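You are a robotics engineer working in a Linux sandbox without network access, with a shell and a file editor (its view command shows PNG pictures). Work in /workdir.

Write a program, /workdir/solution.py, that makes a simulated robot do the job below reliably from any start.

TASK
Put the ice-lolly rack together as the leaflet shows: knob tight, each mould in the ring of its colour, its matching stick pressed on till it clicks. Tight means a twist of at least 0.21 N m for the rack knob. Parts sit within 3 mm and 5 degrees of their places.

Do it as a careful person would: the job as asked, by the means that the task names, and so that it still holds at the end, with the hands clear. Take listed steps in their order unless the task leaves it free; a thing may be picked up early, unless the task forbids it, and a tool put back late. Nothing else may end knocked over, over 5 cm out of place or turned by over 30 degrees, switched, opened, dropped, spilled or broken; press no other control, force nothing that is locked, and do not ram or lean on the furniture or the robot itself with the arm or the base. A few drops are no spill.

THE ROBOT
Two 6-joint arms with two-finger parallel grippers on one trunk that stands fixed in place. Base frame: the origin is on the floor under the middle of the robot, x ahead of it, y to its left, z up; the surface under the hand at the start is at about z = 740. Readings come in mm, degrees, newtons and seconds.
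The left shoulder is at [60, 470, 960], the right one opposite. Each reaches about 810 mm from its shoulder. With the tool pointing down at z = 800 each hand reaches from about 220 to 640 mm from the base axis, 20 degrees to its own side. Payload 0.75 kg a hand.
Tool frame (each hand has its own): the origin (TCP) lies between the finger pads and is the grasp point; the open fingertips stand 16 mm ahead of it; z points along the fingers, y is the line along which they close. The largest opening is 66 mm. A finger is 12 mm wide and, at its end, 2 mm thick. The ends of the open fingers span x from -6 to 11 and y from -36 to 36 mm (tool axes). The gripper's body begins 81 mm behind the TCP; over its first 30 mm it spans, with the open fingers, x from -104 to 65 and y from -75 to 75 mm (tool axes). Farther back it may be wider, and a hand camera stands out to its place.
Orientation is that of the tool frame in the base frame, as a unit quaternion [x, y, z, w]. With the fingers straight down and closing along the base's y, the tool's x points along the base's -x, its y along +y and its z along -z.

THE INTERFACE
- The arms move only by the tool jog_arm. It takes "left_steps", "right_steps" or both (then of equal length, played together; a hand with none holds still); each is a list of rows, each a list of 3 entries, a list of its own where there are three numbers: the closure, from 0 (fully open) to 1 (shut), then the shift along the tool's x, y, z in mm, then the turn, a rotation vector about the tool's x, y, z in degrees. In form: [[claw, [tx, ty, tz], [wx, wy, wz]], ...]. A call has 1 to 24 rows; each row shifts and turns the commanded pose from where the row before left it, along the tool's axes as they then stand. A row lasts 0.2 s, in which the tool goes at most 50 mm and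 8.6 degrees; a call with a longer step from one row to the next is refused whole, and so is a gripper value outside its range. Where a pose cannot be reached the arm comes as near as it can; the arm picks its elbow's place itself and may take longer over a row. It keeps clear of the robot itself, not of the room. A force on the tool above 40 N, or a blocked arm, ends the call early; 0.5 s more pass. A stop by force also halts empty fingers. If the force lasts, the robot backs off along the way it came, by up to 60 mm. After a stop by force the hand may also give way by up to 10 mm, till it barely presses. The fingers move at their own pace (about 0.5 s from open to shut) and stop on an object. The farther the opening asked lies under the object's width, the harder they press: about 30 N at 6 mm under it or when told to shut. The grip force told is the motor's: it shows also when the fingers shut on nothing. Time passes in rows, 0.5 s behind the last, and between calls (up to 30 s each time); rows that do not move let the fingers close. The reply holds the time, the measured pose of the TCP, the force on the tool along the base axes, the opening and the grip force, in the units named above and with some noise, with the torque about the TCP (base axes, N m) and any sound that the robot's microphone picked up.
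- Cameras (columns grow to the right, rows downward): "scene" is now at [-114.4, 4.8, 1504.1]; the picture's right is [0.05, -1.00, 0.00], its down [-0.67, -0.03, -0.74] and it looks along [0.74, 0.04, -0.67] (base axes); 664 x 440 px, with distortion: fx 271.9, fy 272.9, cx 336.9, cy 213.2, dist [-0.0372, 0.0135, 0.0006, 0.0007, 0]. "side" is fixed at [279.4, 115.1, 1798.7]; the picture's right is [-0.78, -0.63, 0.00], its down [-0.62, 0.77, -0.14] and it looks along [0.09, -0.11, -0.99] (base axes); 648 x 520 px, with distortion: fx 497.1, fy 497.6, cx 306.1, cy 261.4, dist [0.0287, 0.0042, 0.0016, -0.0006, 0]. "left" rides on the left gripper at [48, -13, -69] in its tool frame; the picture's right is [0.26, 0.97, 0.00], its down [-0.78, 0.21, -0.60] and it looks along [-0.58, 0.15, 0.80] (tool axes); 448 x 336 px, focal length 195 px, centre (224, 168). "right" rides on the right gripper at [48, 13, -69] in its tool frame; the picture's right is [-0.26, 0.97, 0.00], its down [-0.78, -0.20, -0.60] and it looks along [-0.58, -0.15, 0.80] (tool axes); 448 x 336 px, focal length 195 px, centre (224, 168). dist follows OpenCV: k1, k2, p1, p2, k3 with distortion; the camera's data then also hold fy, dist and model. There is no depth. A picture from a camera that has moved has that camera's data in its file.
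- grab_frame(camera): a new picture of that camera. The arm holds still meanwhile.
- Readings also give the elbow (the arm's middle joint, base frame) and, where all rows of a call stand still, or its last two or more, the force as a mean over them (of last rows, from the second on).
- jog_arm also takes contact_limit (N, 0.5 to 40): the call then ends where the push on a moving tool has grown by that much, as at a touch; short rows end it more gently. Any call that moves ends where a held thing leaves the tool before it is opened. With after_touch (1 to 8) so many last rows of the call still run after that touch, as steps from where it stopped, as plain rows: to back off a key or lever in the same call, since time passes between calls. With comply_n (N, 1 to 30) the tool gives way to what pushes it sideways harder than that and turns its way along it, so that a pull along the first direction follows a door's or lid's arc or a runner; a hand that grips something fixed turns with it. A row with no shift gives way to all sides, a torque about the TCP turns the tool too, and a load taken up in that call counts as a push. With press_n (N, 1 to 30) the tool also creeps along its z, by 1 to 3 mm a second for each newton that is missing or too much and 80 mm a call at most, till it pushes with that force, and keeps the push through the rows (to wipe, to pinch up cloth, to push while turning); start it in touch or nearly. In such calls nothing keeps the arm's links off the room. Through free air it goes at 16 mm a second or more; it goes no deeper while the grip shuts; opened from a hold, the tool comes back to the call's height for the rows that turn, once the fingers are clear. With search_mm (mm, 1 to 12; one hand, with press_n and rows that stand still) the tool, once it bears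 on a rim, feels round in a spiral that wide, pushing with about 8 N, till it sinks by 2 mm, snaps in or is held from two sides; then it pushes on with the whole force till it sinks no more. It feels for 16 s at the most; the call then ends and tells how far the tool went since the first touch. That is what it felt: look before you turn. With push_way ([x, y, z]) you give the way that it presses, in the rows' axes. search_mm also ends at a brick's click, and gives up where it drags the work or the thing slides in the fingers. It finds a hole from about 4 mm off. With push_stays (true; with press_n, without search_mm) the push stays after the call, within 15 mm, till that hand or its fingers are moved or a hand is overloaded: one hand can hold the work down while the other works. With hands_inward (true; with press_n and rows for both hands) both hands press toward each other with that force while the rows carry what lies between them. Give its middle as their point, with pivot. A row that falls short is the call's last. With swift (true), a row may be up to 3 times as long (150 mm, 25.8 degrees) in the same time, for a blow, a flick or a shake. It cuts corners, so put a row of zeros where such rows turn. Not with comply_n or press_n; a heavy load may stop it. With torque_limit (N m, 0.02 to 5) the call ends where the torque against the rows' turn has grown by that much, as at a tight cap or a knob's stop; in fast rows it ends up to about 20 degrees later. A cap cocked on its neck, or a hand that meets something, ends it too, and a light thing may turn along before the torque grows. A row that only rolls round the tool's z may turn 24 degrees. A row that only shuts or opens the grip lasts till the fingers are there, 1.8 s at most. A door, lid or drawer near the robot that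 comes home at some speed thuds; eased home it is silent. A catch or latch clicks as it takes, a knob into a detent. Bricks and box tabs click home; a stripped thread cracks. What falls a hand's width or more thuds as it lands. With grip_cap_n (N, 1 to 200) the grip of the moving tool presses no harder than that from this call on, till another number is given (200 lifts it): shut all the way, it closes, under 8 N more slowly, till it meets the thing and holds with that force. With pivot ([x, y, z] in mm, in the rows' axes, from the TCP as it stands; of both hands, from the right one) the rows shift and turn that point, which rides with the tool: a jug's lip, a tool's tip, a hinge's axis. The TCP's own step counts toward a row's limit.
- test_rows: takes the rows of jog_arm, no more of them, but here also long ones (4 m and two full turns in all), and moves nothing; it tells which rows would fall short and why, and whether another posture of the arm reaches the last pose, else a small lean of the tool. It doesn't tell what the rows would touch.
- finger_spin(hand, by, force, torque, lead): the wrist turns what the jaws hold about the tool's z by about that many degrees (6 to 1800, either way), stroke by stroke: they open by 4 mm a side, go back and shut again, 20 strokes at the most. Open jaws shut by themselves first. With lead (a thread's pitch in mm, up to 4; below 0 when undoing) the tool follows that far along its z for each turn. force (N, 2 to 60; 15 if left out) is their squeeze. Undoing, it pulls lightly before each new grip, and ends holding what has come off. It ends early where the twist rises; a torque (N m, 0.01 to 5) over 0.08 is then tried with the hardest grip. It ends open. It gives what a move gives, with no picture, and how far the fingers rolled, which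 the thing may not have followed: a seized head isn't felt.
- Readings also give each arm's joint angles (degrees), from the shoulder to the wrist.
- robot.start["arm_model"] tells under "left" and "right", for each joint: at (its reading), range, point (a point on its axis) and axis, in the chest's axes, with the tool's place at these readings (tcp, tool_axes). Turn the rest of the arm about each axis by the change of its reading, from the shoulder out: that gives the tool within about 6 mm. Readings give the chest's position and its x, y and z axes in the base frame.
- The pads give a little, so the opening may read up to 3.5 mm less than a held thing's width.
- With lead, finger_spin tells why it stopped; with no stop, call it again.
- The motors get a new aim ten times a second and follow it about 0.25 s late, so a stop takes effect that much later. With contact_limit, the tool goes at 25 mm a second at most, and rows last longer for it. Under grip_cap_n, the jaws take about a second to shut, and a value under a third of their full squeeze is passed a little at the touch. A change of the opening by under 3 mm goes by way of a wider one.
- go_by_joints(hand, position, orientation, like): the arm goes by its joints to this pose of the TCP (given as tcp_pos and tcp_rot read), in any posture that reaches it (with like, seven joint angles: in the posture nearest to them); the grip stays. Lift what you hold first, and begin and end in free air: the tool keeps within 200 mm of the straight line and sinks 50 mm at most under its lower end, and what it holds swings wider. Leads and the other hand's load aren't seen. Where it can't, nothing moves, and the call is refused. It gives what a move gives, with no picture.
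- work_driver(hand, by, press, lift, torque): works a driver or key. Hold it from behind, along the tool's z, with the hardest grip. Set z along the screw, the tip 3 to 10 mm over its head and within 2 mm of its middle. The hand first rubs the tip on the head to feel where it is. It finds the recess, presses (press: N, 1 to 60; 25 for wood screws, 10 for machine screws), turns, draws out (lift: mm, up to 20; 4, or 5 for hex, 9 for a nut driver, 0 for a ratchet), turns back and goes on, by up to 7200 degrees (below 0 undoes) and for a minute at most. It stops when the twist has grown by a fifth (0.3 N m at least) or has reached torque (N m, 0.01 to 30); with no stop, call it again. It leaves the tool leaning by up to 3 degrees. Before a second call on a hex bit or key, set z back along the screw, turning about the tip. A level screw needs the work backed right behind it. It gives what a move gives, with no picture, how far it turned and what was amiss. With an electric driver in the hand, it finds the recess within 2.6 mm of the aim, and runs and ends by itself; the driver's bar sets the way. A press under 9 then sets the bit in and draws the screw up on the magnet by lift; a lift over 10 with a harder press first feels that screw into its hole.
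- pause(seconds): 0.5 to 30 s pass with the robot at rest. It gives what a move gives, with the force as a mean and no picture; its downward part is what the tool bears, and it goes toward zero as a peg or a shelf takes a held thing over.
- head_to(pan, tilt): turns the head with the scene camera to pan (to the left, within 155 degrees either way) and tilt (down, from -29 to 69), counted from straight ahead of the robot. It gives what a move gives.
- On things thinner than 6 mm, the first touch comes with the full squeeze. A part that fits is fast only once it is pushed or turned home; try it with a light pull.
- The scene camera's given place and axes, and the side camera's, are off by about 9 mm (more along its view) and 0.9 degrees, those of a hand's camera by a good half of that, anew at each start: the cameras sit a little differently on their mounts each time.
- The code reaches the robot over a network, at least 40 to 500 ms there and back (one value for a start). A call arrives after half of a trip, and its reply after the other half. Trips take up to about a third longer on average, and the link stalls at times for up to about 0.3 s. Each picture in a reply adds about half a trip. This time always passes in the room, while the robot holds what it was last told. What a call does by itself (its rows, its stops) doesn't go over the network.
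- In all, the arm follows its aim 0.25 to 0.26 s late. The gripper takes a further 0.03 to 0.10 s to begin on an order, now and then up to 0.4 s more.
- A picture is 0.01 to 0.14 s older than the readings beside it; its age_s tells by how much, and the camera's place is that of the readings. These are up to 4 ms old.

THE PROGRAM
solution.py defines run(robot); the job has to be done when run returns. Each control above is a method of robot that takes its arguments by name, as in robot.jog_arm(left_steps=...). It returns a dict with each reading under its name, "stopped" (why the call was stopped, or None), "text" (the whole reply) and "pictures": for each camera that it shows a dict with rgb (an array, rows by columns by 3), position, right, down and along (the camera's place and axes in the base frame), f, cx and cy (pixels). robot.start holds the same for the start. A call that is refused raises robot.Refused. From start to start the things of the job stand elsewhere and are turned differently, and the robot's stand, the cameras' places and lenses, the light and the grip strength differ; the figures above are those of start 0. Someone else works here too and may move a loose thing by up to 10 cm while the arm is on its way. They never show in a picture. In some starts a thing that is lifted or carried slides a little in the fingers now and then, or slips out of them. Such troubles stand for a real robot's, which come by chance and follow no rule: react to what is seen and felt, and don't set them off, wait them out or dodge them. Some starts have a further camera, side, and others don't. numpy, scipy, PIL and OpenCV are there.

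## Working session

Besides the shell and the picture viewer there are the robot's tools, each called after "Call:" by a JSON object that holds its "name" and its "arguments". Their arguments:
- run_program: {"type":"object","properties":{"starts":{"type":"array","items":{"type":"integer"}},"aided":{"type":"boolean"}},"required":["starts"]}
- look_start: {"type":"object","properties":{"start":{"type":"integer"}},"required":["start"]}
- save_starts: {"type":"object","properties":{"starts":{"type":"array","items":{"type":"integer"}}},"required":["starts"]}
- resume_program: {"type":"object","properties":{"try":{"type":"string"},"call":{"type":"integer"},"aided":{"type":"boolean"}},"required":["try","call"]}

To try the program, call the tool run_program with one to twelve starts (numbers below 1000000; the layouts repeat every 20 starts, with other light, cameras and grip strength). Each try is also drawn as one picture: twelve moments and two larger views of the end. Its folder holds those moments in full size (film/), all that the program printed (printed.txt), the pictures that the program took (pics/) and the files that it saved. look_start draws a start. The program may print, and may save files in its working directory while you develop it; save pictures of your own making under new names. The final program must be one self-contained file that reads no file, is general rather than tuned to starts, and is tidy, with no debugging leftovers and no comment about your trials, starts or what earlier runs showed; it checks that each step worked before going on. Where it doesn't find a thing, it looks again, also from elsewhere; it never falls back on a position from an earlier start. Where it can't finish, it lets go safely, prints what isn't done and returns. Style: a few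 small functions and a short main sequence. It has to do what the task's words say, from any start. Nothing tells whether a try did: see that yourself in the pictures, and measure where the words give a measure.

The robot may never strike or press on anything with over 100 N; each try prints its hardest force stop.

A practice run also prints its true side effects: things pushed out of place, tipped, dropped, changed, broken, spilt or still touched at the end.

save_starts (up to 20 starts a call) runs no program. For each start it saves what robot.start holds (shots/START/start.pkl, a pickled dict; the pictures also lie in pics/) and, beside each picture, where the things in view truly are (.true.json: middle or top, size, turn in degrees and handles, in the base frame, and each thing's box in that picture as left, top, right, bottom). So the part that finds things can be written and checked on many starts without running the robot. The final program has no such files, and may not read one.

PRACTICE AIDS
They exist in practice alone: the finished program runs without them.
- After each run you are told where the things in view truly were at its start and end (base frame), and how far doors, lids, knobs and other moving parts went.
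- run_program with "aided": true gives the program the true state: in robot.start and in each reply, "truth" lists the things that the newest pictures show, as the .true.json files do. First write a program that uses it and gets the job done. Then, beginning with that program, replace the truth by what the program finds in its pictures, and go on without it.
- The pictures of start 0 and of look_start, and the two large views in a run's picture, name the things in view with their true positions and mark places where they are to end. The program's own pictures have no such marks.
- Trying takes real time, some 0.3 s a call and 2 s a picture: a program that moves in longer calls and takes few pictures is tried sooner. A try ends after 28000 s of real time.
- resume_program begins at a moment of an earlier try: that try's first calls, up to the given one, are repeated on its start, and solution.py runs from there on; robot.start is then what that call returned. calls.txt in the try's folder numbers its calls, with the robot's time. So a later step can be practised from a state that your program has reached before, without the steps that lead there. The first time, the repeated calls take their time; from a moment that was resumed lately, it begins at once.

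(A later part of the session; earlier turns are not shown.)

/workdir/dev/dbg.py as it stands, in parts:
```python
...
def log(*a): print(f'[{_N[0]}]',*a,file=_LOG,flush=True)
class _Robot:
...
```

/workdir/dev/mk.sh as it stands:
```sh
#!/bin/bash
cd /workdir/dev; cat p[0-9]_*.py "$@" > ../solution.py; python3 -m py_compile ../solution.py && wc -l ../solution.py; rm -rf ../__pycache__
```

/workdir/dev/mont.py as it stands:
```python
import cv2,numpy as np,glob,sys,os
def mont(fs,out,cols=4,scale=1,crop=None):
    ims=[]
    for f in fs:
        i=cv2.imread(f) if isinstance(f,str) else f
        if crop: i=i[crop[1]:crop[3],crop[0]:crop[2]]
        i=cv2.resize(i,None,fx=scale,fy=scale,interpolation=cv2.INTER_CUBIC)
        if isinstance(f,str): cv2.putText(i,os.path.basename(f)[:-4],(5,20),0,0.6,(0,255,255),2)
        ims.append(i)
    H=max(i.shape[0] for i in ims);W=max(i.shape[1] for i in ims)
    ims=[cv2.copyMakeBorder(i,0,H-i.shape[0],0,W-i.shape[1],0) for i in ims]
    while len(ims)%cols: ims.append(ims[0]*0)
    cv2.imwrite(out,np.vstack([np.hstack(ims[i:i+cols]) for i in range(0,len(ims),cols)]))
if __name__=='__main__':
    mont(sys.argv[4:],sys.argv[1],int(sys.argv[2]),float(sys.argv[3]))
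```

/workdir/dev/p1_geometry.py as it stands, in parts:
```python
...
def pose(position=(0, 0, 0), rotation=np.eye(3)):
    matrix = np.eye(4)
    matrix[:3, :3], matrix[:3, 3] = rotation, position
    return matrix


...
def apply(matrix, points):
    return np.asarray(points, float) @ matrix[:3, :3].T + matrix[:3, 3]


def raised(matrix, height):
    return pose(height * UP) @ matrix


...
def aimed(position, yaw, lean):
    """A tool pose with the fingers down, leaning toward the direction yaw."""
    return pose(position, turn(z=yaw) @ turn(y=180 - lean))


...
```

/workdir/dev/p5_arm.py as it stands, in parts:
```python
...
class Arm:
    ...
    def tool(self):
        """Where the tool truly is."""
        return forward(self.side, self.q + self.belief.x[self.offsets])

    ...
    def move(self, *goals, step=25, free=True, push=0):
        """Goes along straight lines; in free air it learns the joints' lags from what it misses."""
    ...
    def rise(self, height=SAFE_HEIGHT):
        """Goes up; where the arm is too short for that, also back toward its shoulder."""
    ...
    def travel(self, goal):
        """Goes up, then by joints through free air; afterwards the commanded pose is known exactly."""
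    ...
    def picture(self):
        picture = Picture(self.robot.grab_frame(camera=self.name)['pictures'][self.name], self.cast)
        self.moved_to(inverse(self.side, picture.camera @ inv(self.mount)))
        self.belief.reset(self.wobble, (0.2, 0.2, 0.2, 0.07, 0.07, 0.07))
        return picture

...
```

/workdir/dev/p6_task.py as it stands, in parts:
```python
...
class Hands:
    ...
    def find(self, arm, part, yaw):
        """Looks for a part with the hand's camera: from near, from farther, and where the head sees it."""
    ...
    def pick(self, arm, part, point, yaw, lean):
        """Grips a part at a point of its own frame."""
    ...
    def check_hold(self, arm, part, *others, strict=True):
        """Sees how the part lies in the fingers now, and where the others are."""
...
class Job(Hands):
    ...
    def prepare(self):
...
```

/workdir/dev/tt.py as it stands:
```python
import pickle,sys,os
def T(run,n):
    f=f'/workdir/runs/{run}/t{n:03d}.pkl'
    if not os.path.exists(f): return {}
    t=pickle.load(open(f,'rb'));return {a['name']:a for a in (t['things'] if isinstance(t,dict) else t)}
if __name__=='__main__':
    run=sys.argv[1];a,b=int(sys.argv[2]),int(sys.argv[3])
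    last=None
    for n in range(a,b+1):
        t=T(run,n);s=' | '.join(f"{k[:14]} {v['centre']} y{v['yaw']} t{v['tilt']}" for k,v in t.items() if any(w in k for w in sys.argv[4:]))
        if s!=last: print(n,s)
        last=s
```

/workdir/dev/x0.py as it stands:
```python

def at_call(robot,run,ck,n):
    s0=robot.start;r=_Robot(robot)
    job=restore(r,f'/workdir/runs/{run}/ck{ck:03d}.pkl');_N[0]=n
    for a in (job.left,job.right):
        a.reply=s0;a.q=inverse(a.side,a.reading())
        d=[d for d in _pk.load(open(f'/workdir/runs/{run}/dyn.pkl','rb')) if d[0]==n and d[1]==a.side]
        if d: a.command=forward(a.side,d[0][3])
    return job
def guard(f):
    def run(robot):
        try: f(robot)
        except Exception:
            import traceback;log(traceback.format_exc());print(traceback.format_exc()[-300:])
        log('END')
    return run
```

View /tmp/m.png

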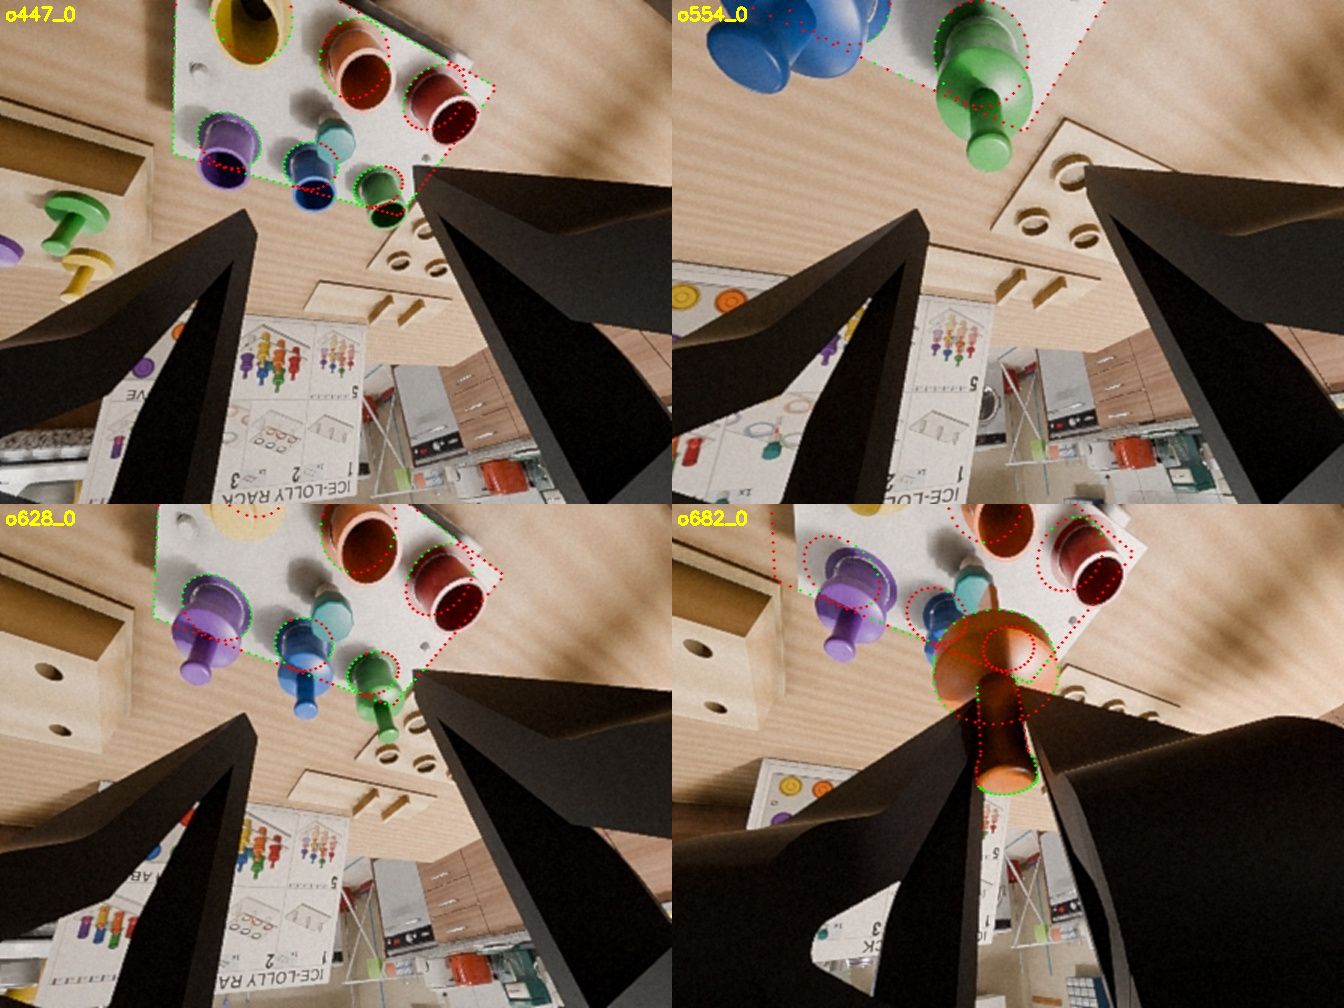

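```bash
cd /workdir/dev; cat > seq.py <<'E'
import sys,re
from tt import T
run,a,b,col=sys.argv[1],int(sys.argv[2]),int(sys.argv[3]),sys.argv[4]
for l in open(f'../runs/{run}/log.txt'):
    m=re.match(r'\[(\d+)\] (.*)',l)
    if not m or not a<=int(m[1])<=b or 'TRUTH' in l: continue
    n=int(m[1]);s=re.sub(r' +',' ',re.sub(r' w [\d.]+ t [\d.]+','',m[2])).replace('[ ','[').replace(' ]',']')
    if ' move ' in s:
        t=T(run,n);s=s.replace('move ','').replace('err ','')
        s=re.sub(r' F \[.*, (.*?)\]',r' F\1',s)
        for k in ('mould','stick'):
            v=t.get(f'{col} lolly {k}')
            if v and (k=='mould' or run and sys.argv[5]=='s'): s+=' |%d %d %d t%d'%(*v['centre'],v['tilt'])
    print(n,s[:200])
E
python3 seq.py 020_start9 582 621 yellow s
```

```text
582 fit yellow stick* 0.61 d[-0.1 0. 0.1] at[-3.3 0.2 -12.4][-19.4 0.2 -53.9]; plate 0.39 d[0.1 -0.2 -0.] at[316.4 -22.5 794.8][0. -0. -2.3]; yellow mould 0.55 d[-0.5 0.5 0.] at[271.2 -86.1 833.8][-0. 0. 
583 r [272.1 -85.5 895.5] [1. 0.4 1.] [0.3 -0.2 -0.1] F5.9 |273 -87 793 t0 |275 -86 865 t1
584 fit yellow stick* 0.61 d[-0. 0. 0.3] at[-3.4 0.2 -12.6][-19.3 0.2 -54.]; plate 0.40 d[0.1 0. 0.2] at[316.4 -22.5 794.8][0. -0. -2.3]; yellow mould 0.44 d[0.1 0. 0.2] at[271.2 -86.1 833.8][-0. 0. 57.3]
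585 r [272.2 -85.5 889.9] [-1.3 0.1 -1.4] [0.1 0.2 -0.2] F3.6 |273 -87 793 t0 |272 -86 857 t1
586 r [272.2 -85.5 882.5] [-0.1 -0. 2.2] [0.4 -0.1 -0.] F6.7 |273 -87 793 t1 |273 -86 854 t1
587 r [272.2 -85.5 878.6] [-0.1 0.2 0.3] [-0. 0.1 -0.1] F3.0 |273 -87 793 t1 |273 -86 848 t1
588 r [272.2 -85.5 873.] [1.3 1.5 3.4] [0.5 -0.1 -0.] F10.4 |274 -87 793 t1 |275 -85 845 t3
589 r [272.2 -85.5 870.4] push3 [1. 0.4 -0.4] [0.2 -0. -0.1] F10.8 |273 -87 793 t0 |274 -86 839 t3
590 r [272.2 -85.5 864.] push3 [0.6 0.4 0.] [0.1 -0.1 -0.2] F12.5 |273 -87 793 t0 |274 -86 833 t3
591 r [272.2 -85.5 858.] push3 [1.5 1.9 5.3] [0.6 -0.4 0.3] F17.4 |274 -87 793 t1 |274 -85 833 t4
592 r [272.2 -85.5 857.3] push6 [1.6 1.7 5.5] [0.7 -0.3 0.] F20.3 |273 -87 793 t0 |274 -85 832 t5
593 r [272.2 -85.5 857.3] push9 [1.6 1.8 5.1] [0.7 -0.4 0.] F24.5 |273 -87 793 t0 |274 -86 832 t5
593 PRESS yellow stick False h 5.1
594 r [272.2 -88.1 862.2] push3 [2.8 0.9 0.4] [-0.3 -0.4 0.6] F13.3 |274 -88 793 t2 |275 -88 833 t4
595 r [274. -87.4 862.1] push3 [3.5 0. 0.6] [-0.1 -0.5 0.5] F4.1 |273 -88 794 t3 |276 -88 833 t6
596 r [274.8 -85.5 862.1] push3 [2.9 0.1 0.3] [0.3 -0.1 -0.1] F3.5 |273 -87 793 t3 |276 -87 833 t7
597 r [274. -83.7 862.1] push3 [1.8 1.9 -0.] [0.3 -0.1 -0.] F3.7 |273 -87 793 t1 |275 -85 832 t6
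598 r [272.2 -82.9 862.1] push3 [0.8 1.7 -0.3] [0.2 0.1 -0.3] F7.6 |273 -87 793 t1 |274 -85 832 t5
599 r [270.3 -83.7 862.2] push3 [1.5 2.4 -0.8] [0.4 0.2 -0.3] F13.3 |273 -87 793 t1 |273 -84 832 t5
600 r [269.5 -85.5 862.2] push3 [1.9 2.7 -1.2] [0.1 -0. -0.1] F12.0 |273 -87 793 t1 |273 -85 832 t5
600 ROCK yellow stick 5 h 3.6
601 r [272.2 -85.5 857.3] [3.8 2.2 3.9] [0.5 -0.7 -0.] F3.6 |274 -88 793 t1 |276 -85 832 t6
602 r [272.2 -85.5 857.3] push3 [2.7 2.4 3.6] [0.5 -0.5 0.2] F17.0 |273 -88 793 t0 |275 -85 832 t6
603 r [272.2 -85.5 857.3] push6 [2.3 2. 3.] [0.3 -0.5 0.2] F21.7 |273 -88 793 t0 |275 -86 832 t6
604 r [272.2 -85.5 857.3] push9 [2.1 1.7 2.6] [0.4 -0.4 0.2] F21.3 |273 -88 793 t0 |274 -86 832 t6
605 r [272.2 -85.5 857.3] push12 [1.9 1.1 2.3] [0.3 -0.3 0.2] F21.8 |273 -88 793 t0 |274 -86 832 t5
605 PRESS yellow stick False h 2.3
606 r [272.2 -88.7 862.2] push3 [2.5 0.3 -1.7] [-0.5 -0.6 0.4] F12.6 |273 -88 793 t3 |275 -88 833 t4
606 ROCK yellow stick 6 h 3.1
607 r [272.2 -85.5 857.3] [2.6 2.4 2.8] [0.7 -0.5 -0.3] F1.7 |273 -88 793 t1 |275 -85 833 t6
608 r [272.2 -85.5 857.3] push3 [2.6 1.4 2.7] [0.5 -0.3 -0.1] F15.6 |273 -88 793 t1 |275 -86 832 t6
609 r [272.2 -85.5 857.3] push6 [2.4 1.2 2.6] [0.4 -0.4 0.1] F16.4 |273 -88 793 t1 |275 -86 832 t6
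610 r [272.2 -85.5 857.3] push9 [2.4 1. 2.5] [0.5 -0.2 0.1] F22.2 |273 -88 793 t1 |275 -86 832 t6
611 r [272.2 -85.5 857.3] push12 [2.2 0.9 2.5] [0.4 -0.3 0.1] F25.2 |273 -88 793 t1 |275 -86 832 t6
612 r [272.2 -85.5 857.3] push15 [2.3 1. 2.5] [0.5 -0.3 -0.3] F30.3 |273 -88 793 t1 |275 -86 832 t6
612 PRESS yellow stick False h 2.4
613 r [272.2 -89.2 862.1] push3 [3.4 -0.4 -1.5] [-0.3 -0.2 0.3] F12.9 |273 -88 794 t4 |276 -89 833 t5
613 ROCK yellow stick 7 h 3.1
614 r [272.2 -85.5 857.3] [2.5 3. 3.] [0.9 -0.6 0.2] F2.0 |273 -87 793 t1 |275 -85 833 t6
615 r [272.2 -85.5 857.3] push3 [2.4 2.7 2.7] [0.6 -0.5 -0.1] F15.9 |273 -87 793 t1 |275 -85 832 t6
616 r [272.2 -85.5 857.3] push6 [2.5 1.6 2.5] [0.4 -0.4 -0.] F16.6 |273 -88 793 t1 |275 -86 832 t6
617 r [272.2 -85.5 857.3] push9 [2.2 1.5 2.5] [0.3 -0.4 -0.2] F20.8 |273 -88 793 t1 |274 -86 832 t6
618 r [272.2 -85.5 857.3] push12 [2. 1.3 2.3] [0.3 -0.3 0.2] F25.7 |273 -88 793 t1 |274 -86 832 t6
619 r [272.2 -85.5 857.3] push15 [1.9 1.1 2.2] [0.4 -0.3 0.] F30.1 |273 -88 793 t1 |274 -86 832 t6
620 r [272.2 -85.5 857.3] push18 [1.8 1. 2.1] [0.4 -0.3 0.] F32.0 |273 -88 793 t1 |274 -86 832 t5
620 PRESS yellow stick False h 2.1
621 r [272.2 -85.5 862.3] push3 [1.2 0.7 -2.] [-0.5 0.3 -0.] F0.8 |273 -88 793 t1 |274 -87 832 t4
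621 ROCK yellow stick 0 h 3.0
621 TROUBLE Trouble('the yellow stick does not click')
```

```bash
cd /workdir/dev; cat > j9.py <<'E'
import re,sys,glob
import numpy as np
from tt import T
for d in sorted(glob.glob('../runs/%s_*'%sys.argv[1])):
    seen=set()
    for s in open(d+'/log.txt').read().split('=== STEP ')[1:]:
        if not s.startswith('fit_stick'): continue
        col=s.split()[1]
        ls=s.split('\n');k=[i for i,l in enumerate(ls) if 'mould' in l and ' fit' in l and '*' in l]
        if not k: continue
        o=''
        for l in ls[k[-1]+1:]:
            if 'PRESS' in l: o+=' OK' if 'True' in l else ' JAM';break
            m=re.match(r'\[(\d+)\] r move \[(.*?)\] (push\d+)? ?err \[(.*?)\] \[(.*?)\] F \[(.*?)\]',l)
            if not m: continue
            t=T(d[8:],int(m[1]));a=t[col+' lolly stick'];b=t[col+' lolly mould'];h=a['centre'][2]-826.5
            if h<27 and not o.endswith('*'):
                o+=' %2d(%+d%+d t%d/%d %s)'%(h,a['centre'][0]-b['centre'][0],a['centre'][1]-b['centre'][1],a['tilt'],b['tilt'],m[6].split(',')[2].split('.')[0].strip())
                if h<7.5: o+='*'
        print(d[17:],col[:3],o)
E
python3 j9.py 020
```

```text
11 pur  26(+1+1 t1/0 8) 21(+1+0 t1/0 6) 19(+1+1 t1/1 11) 12(+2+1 t1/0 11)  6(+1+0 t1/0 15)* JAM
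11 blu  26(+0+0 t1/1 6) 20(+0+1 t1/0 5) 19(+1+1 t1/1 7) 12(+0+0 t1/0 11)  4(+0+0 t1/0 8)* OK
11 gre  24(+0+0 t1/0 7) 20(+0+0 t1/0 5) 18(+1+1 t1/0 9) 11(+1+0 t1/0 10)  2(+1+0 t1/0 6)* OK
11 yel  26(+1+0 t1/1 7) 19(+1+1 t1/0 8) 13(+1+1 t1/0 11)  8(+1+1 t1/0 7)  6(+1+0 t1/1 17)* JAM
11 ora  26(+0+1 t1/1 8) 21(+0+0 t1/0 7) 18(+1+0 t1/0 7) 11(+2+0 t1/0 10)  6(+1+0 t1/0 15)* JAM
11 red  24(+0+1 t1/0 7) 20(+0+1 t1/0 2) 18(+0+1 t1/1 11)  9(+0+1 t2/0 7)  6(+1+1 t2/1 17)* JAM
13 pur  23(+1+0 t1/0 7) 18(+1+0 t1/0 5) 15(+1+0 t1/0 6) 10(+2+1 t1/0 6)  7(+2+1 t1/0 10)  6(+1+1 t1/0 13)* JAM
13 blu  26(+1+1 t1/1 2) 21(+0+1 t1/0 6) 19(+0+1 t1/1 10) 12(+0+1 t1/0 9)  7(+0+0 t1/1 10)  6(+2+1 t2/0 15)* JAM
13 gre  25(-1+0 t1/1 5) 21(-1+1 t1/0 7) 17(+1+0 t1/0 5) 17(+1+0 t1/0 6) 11(+0+0 t1/0 9)  6(+0+0 t1/0 12)* OK
13 yel  23(+0+1 t2/0 6) 19(+0+1 t1/1 8) 16(+0+1 t2/1 10)  9(+0+0 t2/0 7)  3(-1+1 t2/0 9)* OK
13 ora  26(+2+0 t1/0 4) 22(+1+0 t1/1 6) 19(+1+0 t1/1 9) 12(+1+0 t0/1 7)  5(+0+0 t0/0 10)* OK
13 red  23(+0+0 t1/0 4) 19(+0+0 t1/1 8) 19(+1+1 t2/1 8) 14(+1+1 t2/0 8)  8(+1+1 t3/0 9)  6(+1+1 t3/1 12)* JAM
14 pur  21(-1+0 t1/0 6) 18(-1+1 t2/1 10) 18(-1+1 t2/1 10)  7(-2-1 t3/0 8)  7(-1+0 t2/2 16)  6(-1+1 t1/3 23)* JAM
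14 blu  21(+0+1 t1/0 6) 19(+0+0 t1/1 10) 11(-1+1 t1/1 8)  6(-1+1 t1/0 13)* JAM
14 gre  26(+0+0 t1/1 7) 18(-1+0 t1/0 5) 11(-1+0 t1/0 8)  6(-2+0 t1/0 12)* JAM
14 yel  20(+0+0 t1/2 5) 18(+0+0 t1/0 11) 12(+0+0 t1/0 11)  6(+0+0 t1/0 11)* OK
14 ora  25(-1+1 t1/1 6) 20(+0+0 t1/1 6) 18(+0+1 t1/1 10) 11(+0+1 t1/0 11)  2(+0+0 t1/0 7)* OK
14 red  24(+1+0 t1/0 6) 20(+1+0 t1/1 4) 19(+1+0 t1/1 9) 11(+1+0 t1/0 10)  5(+1+0 t1/0 9)* OK
15 pur  24(-1+0 t2/0 5) 20(+0+1 t1/1 6) 19(+0+0 t1/1 9) 12(+0+1 t1/0 10)  6(+0+1 t2/0 9)* OK
15 blu  26(+0+1 t2/0 4) 21(+0+0 t2/0 6) 18(+0+1 t2/1 10) 11(+0+0 t2/0 10)  5(+0+0 t2/0 11)* OK
15 gre  26(+0+0 t1/0 6) 19(+0+0 t0/0 8) 15(+0+0 t1/0 10)  9(+0+0 t1/0 10)  4(+0+0 t0/0 10)* OK
15 yel  26(+0+0 t1/1 7) 22(+1+0 t2/1 8) 16(+1+0 t1/1 6) 10(+1+0 t1/0 5)  7(+1+0 t1/0 12)  6(+1+2 t0/0 15)* JAM
15 ora  26(+0+1 t1/0 8) 21(+0+1 t1/0 6) 18(+1+1 t1/0 10) 11(+1+0 t2/0 7)  6(+1+1 t2/1 15)* JAM
15 red  22(-1+0 t3/0 2) 16(+0+0 t2/0 5) 14(+0+1 t2/1 8) 10(+0+1 t2/0 9)  5(+1+1 t2/0 10)* OK
16 pur  25(+1-1 t1/0 4) 21(+1+0 t1/0 7) 19(+1+1 t1/1 9) 12(+0+0 t1/1 8)  6(+1+1 t1/0 11)* JAM
16 blu  26(+0+0 t1/1 6) 22(+1+1 t1/1 4) 19(+1+0 t1/1 7) 12(+1+1 t1/0 9)  5(+0+1 t1/0 9)* OK
16 gre  21(+1+0 t1/0 5) 18(+1+0 t1/1 8) 12(+1+1 t1/0 9)  6(+1+0 t1/0 13)* JAM
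16 yel  24(+1+1 t2/1 7) 20(+1+1 t2/0 8) 16(+1+1 t2/1 10)  9(+1+1 t2/0 11)  6(+1+1 t3/1 18)* JAM
16 ora  20(+1+0 t1/1 3) 18(+1+0 t0/1 8) 11(+1+0 t1/0 10)  3(+1+0 t1/0 9)* OK
16 red  23(+0+0 t1/0 6) 19(+0+0 t1/0 8) 18(+0+0 t1/0 9) 12(+0+0 t1/1 10)  6(+0+1 t1/0 9)* OK
17 pur  25(+1+1 t1/0 5) 20(+1+1 t2/0 7) 18(+1+1 t1/1 8) 12(+1+0 t1/0 9)  7(+1+1 t1/1 10)  0(+0+0 t2/0 8)* OK
17 blu  26(+1+1 t1/0 7) 21(+1+1 t1/0 2) 19(+0+0 t1/1 10) 11(+1+0 t1/0 6)  3(+0+0 t2/0 10)* OK
17 gre  23(+0+1 t1/1 5) 21(+0+1 t1/1 6) 15(+1+1 t1/0 5)  8(+1+1 t1/0 9)  3(+0+1 t1/0 10)* OK
17 yel  26(+0+0 t3/0 6) 19(+1+0 t3/0 5) 13(+1+0 t3/0 5)  8(+3+2 t3/0 5)  7(+2+2 t3/0 11)  7(+2+2 t2/0 12)  6(+2+2 t1/1 18)* JAM
17 ora  26(+1+1 t1/0 6) 21(+1+0 t1/0 6) 19(+1+0 t1/0 9) 11(+1+0 t1/0 11)  6(+0+0 t1/0 12)* OK
17 red  26(+0+0 t1/1 7) 18(+0+1 t1/0 10) 11(-1+0 t1/0 9)  6(+0+1 t1/1 6)* OK
18 pur  26(+0+0 t1/0 6) 21(+1+0 t1/1 4) 19(+1+1 t1/0 10) 12(+0+0 t1/0 11)  5(+0+0 t1/0 11)* OK
18 blu  24(+0+1 t1/0 6) 20(+1+0 t1/2 8) 18(+0+1 t1/0 9) 12(+1+1 t1/0 10)  5(+0+0 t1/0 10)* OK
18 gre  26(+0+0 t1/1 8) 21(+0+1 t1/1 4) 19(+1+0 t1/0 7) 12(+1+1 t1/0 9)  6(+1+1 t1/0 12)* JAM
18 yel  23(+1+1 t1/0 6) 19(+1+1 t1/0 9) 16(+1+2 t2/0 10) 10(+1+1 t2/0 11)  6(+1+2 t3/0 15)* JAM
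18 ora  26(+0+1 t1/1 7) 21(+0+0 t1/1 6) 19(+0+0 t1/1 10) 12(+0+1 t1/0 10)  6(+0+0 t1/0 10)* OK
18 red  24(+0+0 t0/3 0) 19(+1+1 t1/2 9) 18(+0+1 t1/2 8) 11(+1+1 t2/0 9)  6(+0+1 t2/0 9)* OK
19 pur  23(+0+0 t2/0 7) 20(+0+0 t2/0 8) 18(+1+0 t2/0 10) 13(+0+0 t2/0 5)  6(+0+0 t1/0 11)* OK
19 blu  19(+0+1 t1/0 9) 13(+0+1 t1/0 10)  8(+0+1 t1/1 8)  3(+0+1 t1/0 10)* OK
19 gre  23(+0-1 t1/0 5) 17(+0-1 t1/0 5) 10(+0-1 t1/0 5)  6(+0+0 t0/0 6)* OK
19 yel  26(+0+0 t1/0 8) 21(+1+1 t1/0 8) 19(+1+1 t1/1 10) 12(+1+1 t1/0 11)  6(+1+1 t2/0 11)* OK
19 ora  26(+0+1 t1/0 8) 21(+0+1 t1/0 6) 18(+1+1 t1/0 10) 10(+0+1 t1/0 8)  3(+0+1 t1/0 11)* OK
19 red  24(-1+0 t2/0 6) 21(+0+1 t1/1 7) 17(+0+1 t2/0 9) 13(+0+0 t2/1 10)  6(-1+0 t2/0 7)* OK
20 pur  24(+0+1 t1/0 7) 20(+1+1 t1/0 8) 18(+1+0 t1/1 7) 11(+1+1 t1/0 9)  6(+0+1 t1/0 12)* OK
20 blu  26(+0+1 t1/0 7) 19(+0+1 t1/0 9) 13(+1+0 t1/0 10)  7(+1+0 t1/0 11)  2(+1+0 t1/0 12)* OK
20 gre  23(+0-1 t2/0 5) 20(+1+0 t1/1 7) 17(+1+1 t1/0 8)  5(-1+1 t1/0 8)* OK
20 yel  23(+0+0 t1/1 7) 19(+1+0 t1/1 10) 14(+1+0 t1/0 8) 10(+1+0 t1/0 9)  7(+1+0 t1/0 10)  6(+1+0 t1/0 16)* JAM
20 ora  23(+1+0 t0/1 7) 19(+0+0 t1/1 6) 17(+1+1 t0/1 8) 12(+0+0 t1/0 8)  5(+0+0 t1/0 9)* OK
20 red  25(-1+1 t1/0 7) 20(+0+0 t1/1 5) 18(+0+1 t1/1 7)  9(+0+1 t2/0 5)  2(+0+1 t2/0 9)* OK
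26 pur  24(+0+0 t1/1 7) 18(+0+0 t1/0 10) 13(+0+0 t1/0 10)  7(+1+0 t1/0 11)  6(+1+1 t1/1 17)* JAM
26 blu  21(-2-3 t2/0 2)  8(-2-2 t2/0 5)  6(-1+0 t0/2 14)* JAM
26 gre  23(+1+1 t0/0 6) 20(+1+1 t1/0 7) 14(+0+0 t1/0 9)  8(+0+0 t0/0 10)  0(+0+0 t1/0 9)* OK
26 yel  25(+1+0 t1/1 7) 20(+1+0 t1/0 8) 18(+1+1 t1/1 11) 11(+1+1 t1/1 9)  6(+1+0 t2/0 16)* JAM
26 ora  23(+1+1 t1/0 7) 20(+1+1 t1/0 8) 14(+2+0 t1/0 11)  7(+1+0 t1/0 9)  6(+2+1 t3/1 13)* JAM
26 red  24(+0+0 t1/0 4) 20(+0+0 t1/0 8) 18(+1+0 t1/0 9) 13(+1+0 t1/0 10)  7(+0+0 t1/1 9)  1(+0+0 t1/0 10)* OK
28 pur  23(+1+1 t1/0 6) 19(+1+0 t1/0 9) 17(+1+0 t1/1 12) 11(+1+1 t1/0 10)  5(+0+1 t1/0 10)* OK
28 blu  26(+0+1 t1/0 7) 23(-1+1 t1/0 5) 16(-1+1 t1/0 8)  9(+0+1 t1/0 6)  3(-1+1 t1/0 9)* OK
28 gre  23(+1+1 t1/1 3) 20(+1+0 t0/0 7) 14(+1+1 t1/0 4)  7(+1+0 t1/0 10)  1(+0+0 t1/0 10)* OK
28 yel  24(+0+0 t0/0 7) 19(+0+0 t1/0 8) 16(+1+1 t1/1 10) 10(+0+1 t2/0 9)  4(+0+1 t2/0 11)* OK
28 ora  26(+0+1 t1/0 6) 20(-1+1 t1/0 5) 19(+0+1 t2/0 9) 12(-1+1 t2/0 11)  6(-1+1 t2/1 17)* JAM
28 red  26(+0+0 t1/0 8) 22(+0+1 t1/0 6) 16(+0+1 t1/0 9)  9(+1+0 t1/0 7)  3(+0+0 t1/0 9)* OK
9 pur  23(+1+1 t0/0 8) 19(+1+0 t0/1 8) 18(+1+1 t1/0 10) 11(+0+1 t1/1 9)  4(-1+1 t1/0 10)* OK
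9 blu  26(+1+1 t0/1 6) 18(+0+0 t1/0 10) 12(+0+1 t1/0 10)  6(+0+1 t1/0 10)* JAM
9 gre  23(+1+1 t0/0 7) 20(+0+0 t1/1 3) 14(+0+1 t1/0 10)  8(+0+1 t1/0 10)  1(+0+1 t1/0 10)* OK
9 yel  21(+0+1 t1/1 3) 18(+1+2 t3/1 10) 12(+1+1 t3/0 10)  6(+1+1 t3/0 12)* JAM
9 red  25(+0+0 t1/0 5) 19(+0+1 t2/0 9) 14(+0+0 t1/0 10)  8(-1+0 t1/0 8)  1(+0+0 t2/0 9)* OK
```

```bash
cd /workdir/dev; cat > x2.py <<'E'
@guard
def run(robot):
    r=_Robot(robot);r.start0=robot.start
    job=Job(r);job.prepare()
    arm,stick=job.right,job.sticks['yellow']
    job.find(arm,stick,40);job.pick(arm,stick,(0,0,-12.5),40,20)
    arm.move(raised(arm.tool(),55),step=7,free=False);job.check_hold(arm,stick);arm.rise(970)
    goal=aimed((400,-60,1050),70,75)
    arm.travel(aimed((400,-100,1020),60,40));arm.move(goal)
    L=job.left
    for k,(yaw,lean,d) in enumerate(((-90,50,70),(-70,70,60),(-50,40,50))):
        c=apply(arm.tool()@stick.pose(),(0,0,-55))
        try:
            L.travel(aimed(c,yaw,lean)@pose((-10,0,-d-60)));L.move(aimed(c,yaw,lean)@pose((-10,0,-d)))
            L.picture();log('PIC',arm.tool()@stick.pose())
        except Exception as e: log(repr(e))
E
./mk.sh dbg.py x0.py x2.py
```

```text
1132 ../solution.py
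```

Call:
{"name": "run_program", "arguments": {"starts": [9], "aided": true}}

```text
start 9: the program ran to its end; ended at 80 s after 37 calls; force stops 0; side effects: wj stick yellow is still touched; picture: runs/021_start9/film.png
truly, at the start (base frame, mm): lolly stand middle [463.0, -27.0, 774.0], turned -90.0 degrees; lolly rack plate middle [627.0, 230.0, 770.0], turned -90.0 degrees; red lolly mould middle [497.0, 230.0, 789.0], turned 180.0 degrees; orange lolly mould middle [427.0, 300.0, 789.0], turned 180.0 degrees; yellow lolly mould middle [497.0, 160.0, 789.0], turned 180.0 degrees; green lolly mould middle [427.0, 160.0, 789.0], turned 180.0 degrees; blue lolly mould middle [497.0, 300.0, 789.0], turned 180.0 degrees; purple lolly mould middle [427.0, 230.0, 789.0], turned 180.0 degrees; rack knob middle [627.0, 85.0, 767.0], turned 180.0 degrees; red lolly stick middle [437.0, -334.0, 807.0], turned 176.0 degrees; orange lolly stick middle [507.0, -339.0, 807.0], turned 176.0 degrees; yellow lolly stick middle [517.0, -199.0, 807.0], turned 176.0 degrees; green lolly stick middle [447.0, -195.0, 807.0], turned 176.0 degrees; blue lolly stick middle [442.0, -264.0, 807.0], turned 176.0 degrees; purple lolly stick middle [512.0, -269.0, 807.0], turned 176.0 degrees; stick block middle [477.0, -267.0, 774.0], turned -94.0 degrees
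truly, at the end (base frame, mm): lolly stand middle [463.0, -27.0, 774.0], turned -90.0 degrees; lolly rack plate middle [627.0, 230.0, 770.0], turned -90.0 degrees; red lolly mould middle [497.0, 230.0, 789.0], turned 180.0 degrees; orange lolly mould middle [427.0, 300.0, 789.0], turned 180.0 degrees; yellow lolly mould middle [497.0, 160.0, 789.0], turned 180.0 degrees; green lolly mould middle [427.0, 160.0, 789.0], turned 180.0 degrees; blue lolly mould middle [497.0, 300.0, 789.0], turned 180.0 degrees; purple lolly mould middle [427.0, 230.0, 789.0], turned 180.0 degrees; rack knob middle [627.0, 85.0, 767.0], turned 180.0 degrees; red lolly stick middle [437.0, -334.0, 807.0], turned 176.0 degrees; orange lolly stick middle [507.0, -339.0, 807.0], turned 176.0 degrees; yellow lolly stick middle [415.0, -33.0, 1033.0], turned -168.0 degrees; green lolly stick middle [447.0, -194.0, 807.0], turned 176.0 degrees; blue lolly stick middle [442.0, -264.0, 807.0], turned 176.0 degrees; purple lolly stick middle [512.0, -269.0, 807.0], turned 176.0 degrees; stick block middle [477.0, -267.0, 774.0], turned -94.0 degrees
```

```bash
cd /workdir/runs/021_start9; tail -22 log.txt | cut -c1-160; python3 ../../dev/mont.py /tmp/m.png 2 1.6 $(ls r0*.png | tail -3)
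```

```text
[22] r move [ 507.4 -200.4  839.5]  err [1.3 0.2 0.8] [ 0.  -0.2 -0.3] F [4.0, 2.4, 5.2] w 52.0 t 50.0
[23] r grip 0 11.8 20.7 [ 508.5 -200.4  839. ]
[24] r move [ 508.5 -200.4  894. ]  err [ 0.3  0.1 -1.5] [-0.2  0.3  0.1] F [-1.9, -1.2, -7.6] w 11.8 t 54.2
[25] fit yellow stick* 0.60 d[ 0.3 -0.3 -0.5] at[ -3.5   0.2 -12. ][-19.5  -0.2 -53.9];
[26] r move [ 509.3 -199.7  970. ]  err [-0.1 -0.1 -0.7] [ 0.  -0.   0.1] F [-2.1, -1.2, -8.4] w 11.8 t 58.1
[28] r move [ 400.  -60. 1050.]  err [-0.4 -0.3  0.7] [-0.  -0.2 -0.1] F [0.9, 2.9, 6.0] w 11.8 t 62.7
[30] l move [ 411.2   19.3 1078.4]  err [0.  0.1 2.2] [-0.  -0.4 -0. ] F [-9.3, 10.0, -3.2] w 52.0 t 67.2
[31] PIC [[   0.7   -0.6   -0.3  395.8]
 [   0.2    0.6   -0.8  -70.3]
 [   0.6    0.5    0.6 1057.1]
 [   0.     0.     0.     1. ]]
[33] l move [ 393.1   21.9 1055.6]  err [ 0.7 -0.6  0.9] [ 0.1 -0.5 -0.1] F [-7.8, 9.5, 0.9] w 52.0 t 72.4
[34] PIC [[   0.7   -0.6   -0.3  395.8]
 [   0.2    0.6   -0.8  -70.3]
 [   0.6    0.5    0.6 1057.1]
 [   0.     0.     0.     1. ]]
[36] l move [ 395.5   -9.1 1070.5]  err [ 0.9 -0.2 -0.6] [-0.   0.2  0.1] F [-8.0, 11.1, -3.0] w 52.0 t 78.7
[37] PIC [[   0.7   -0.6   -0.3  395.8]
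 [   0.2    0.6   -0.8  -70.3]
 [   0.6    0.5    0.6 1057.1]
 [   0.     0.     0.     1. ]]
[37] END
```

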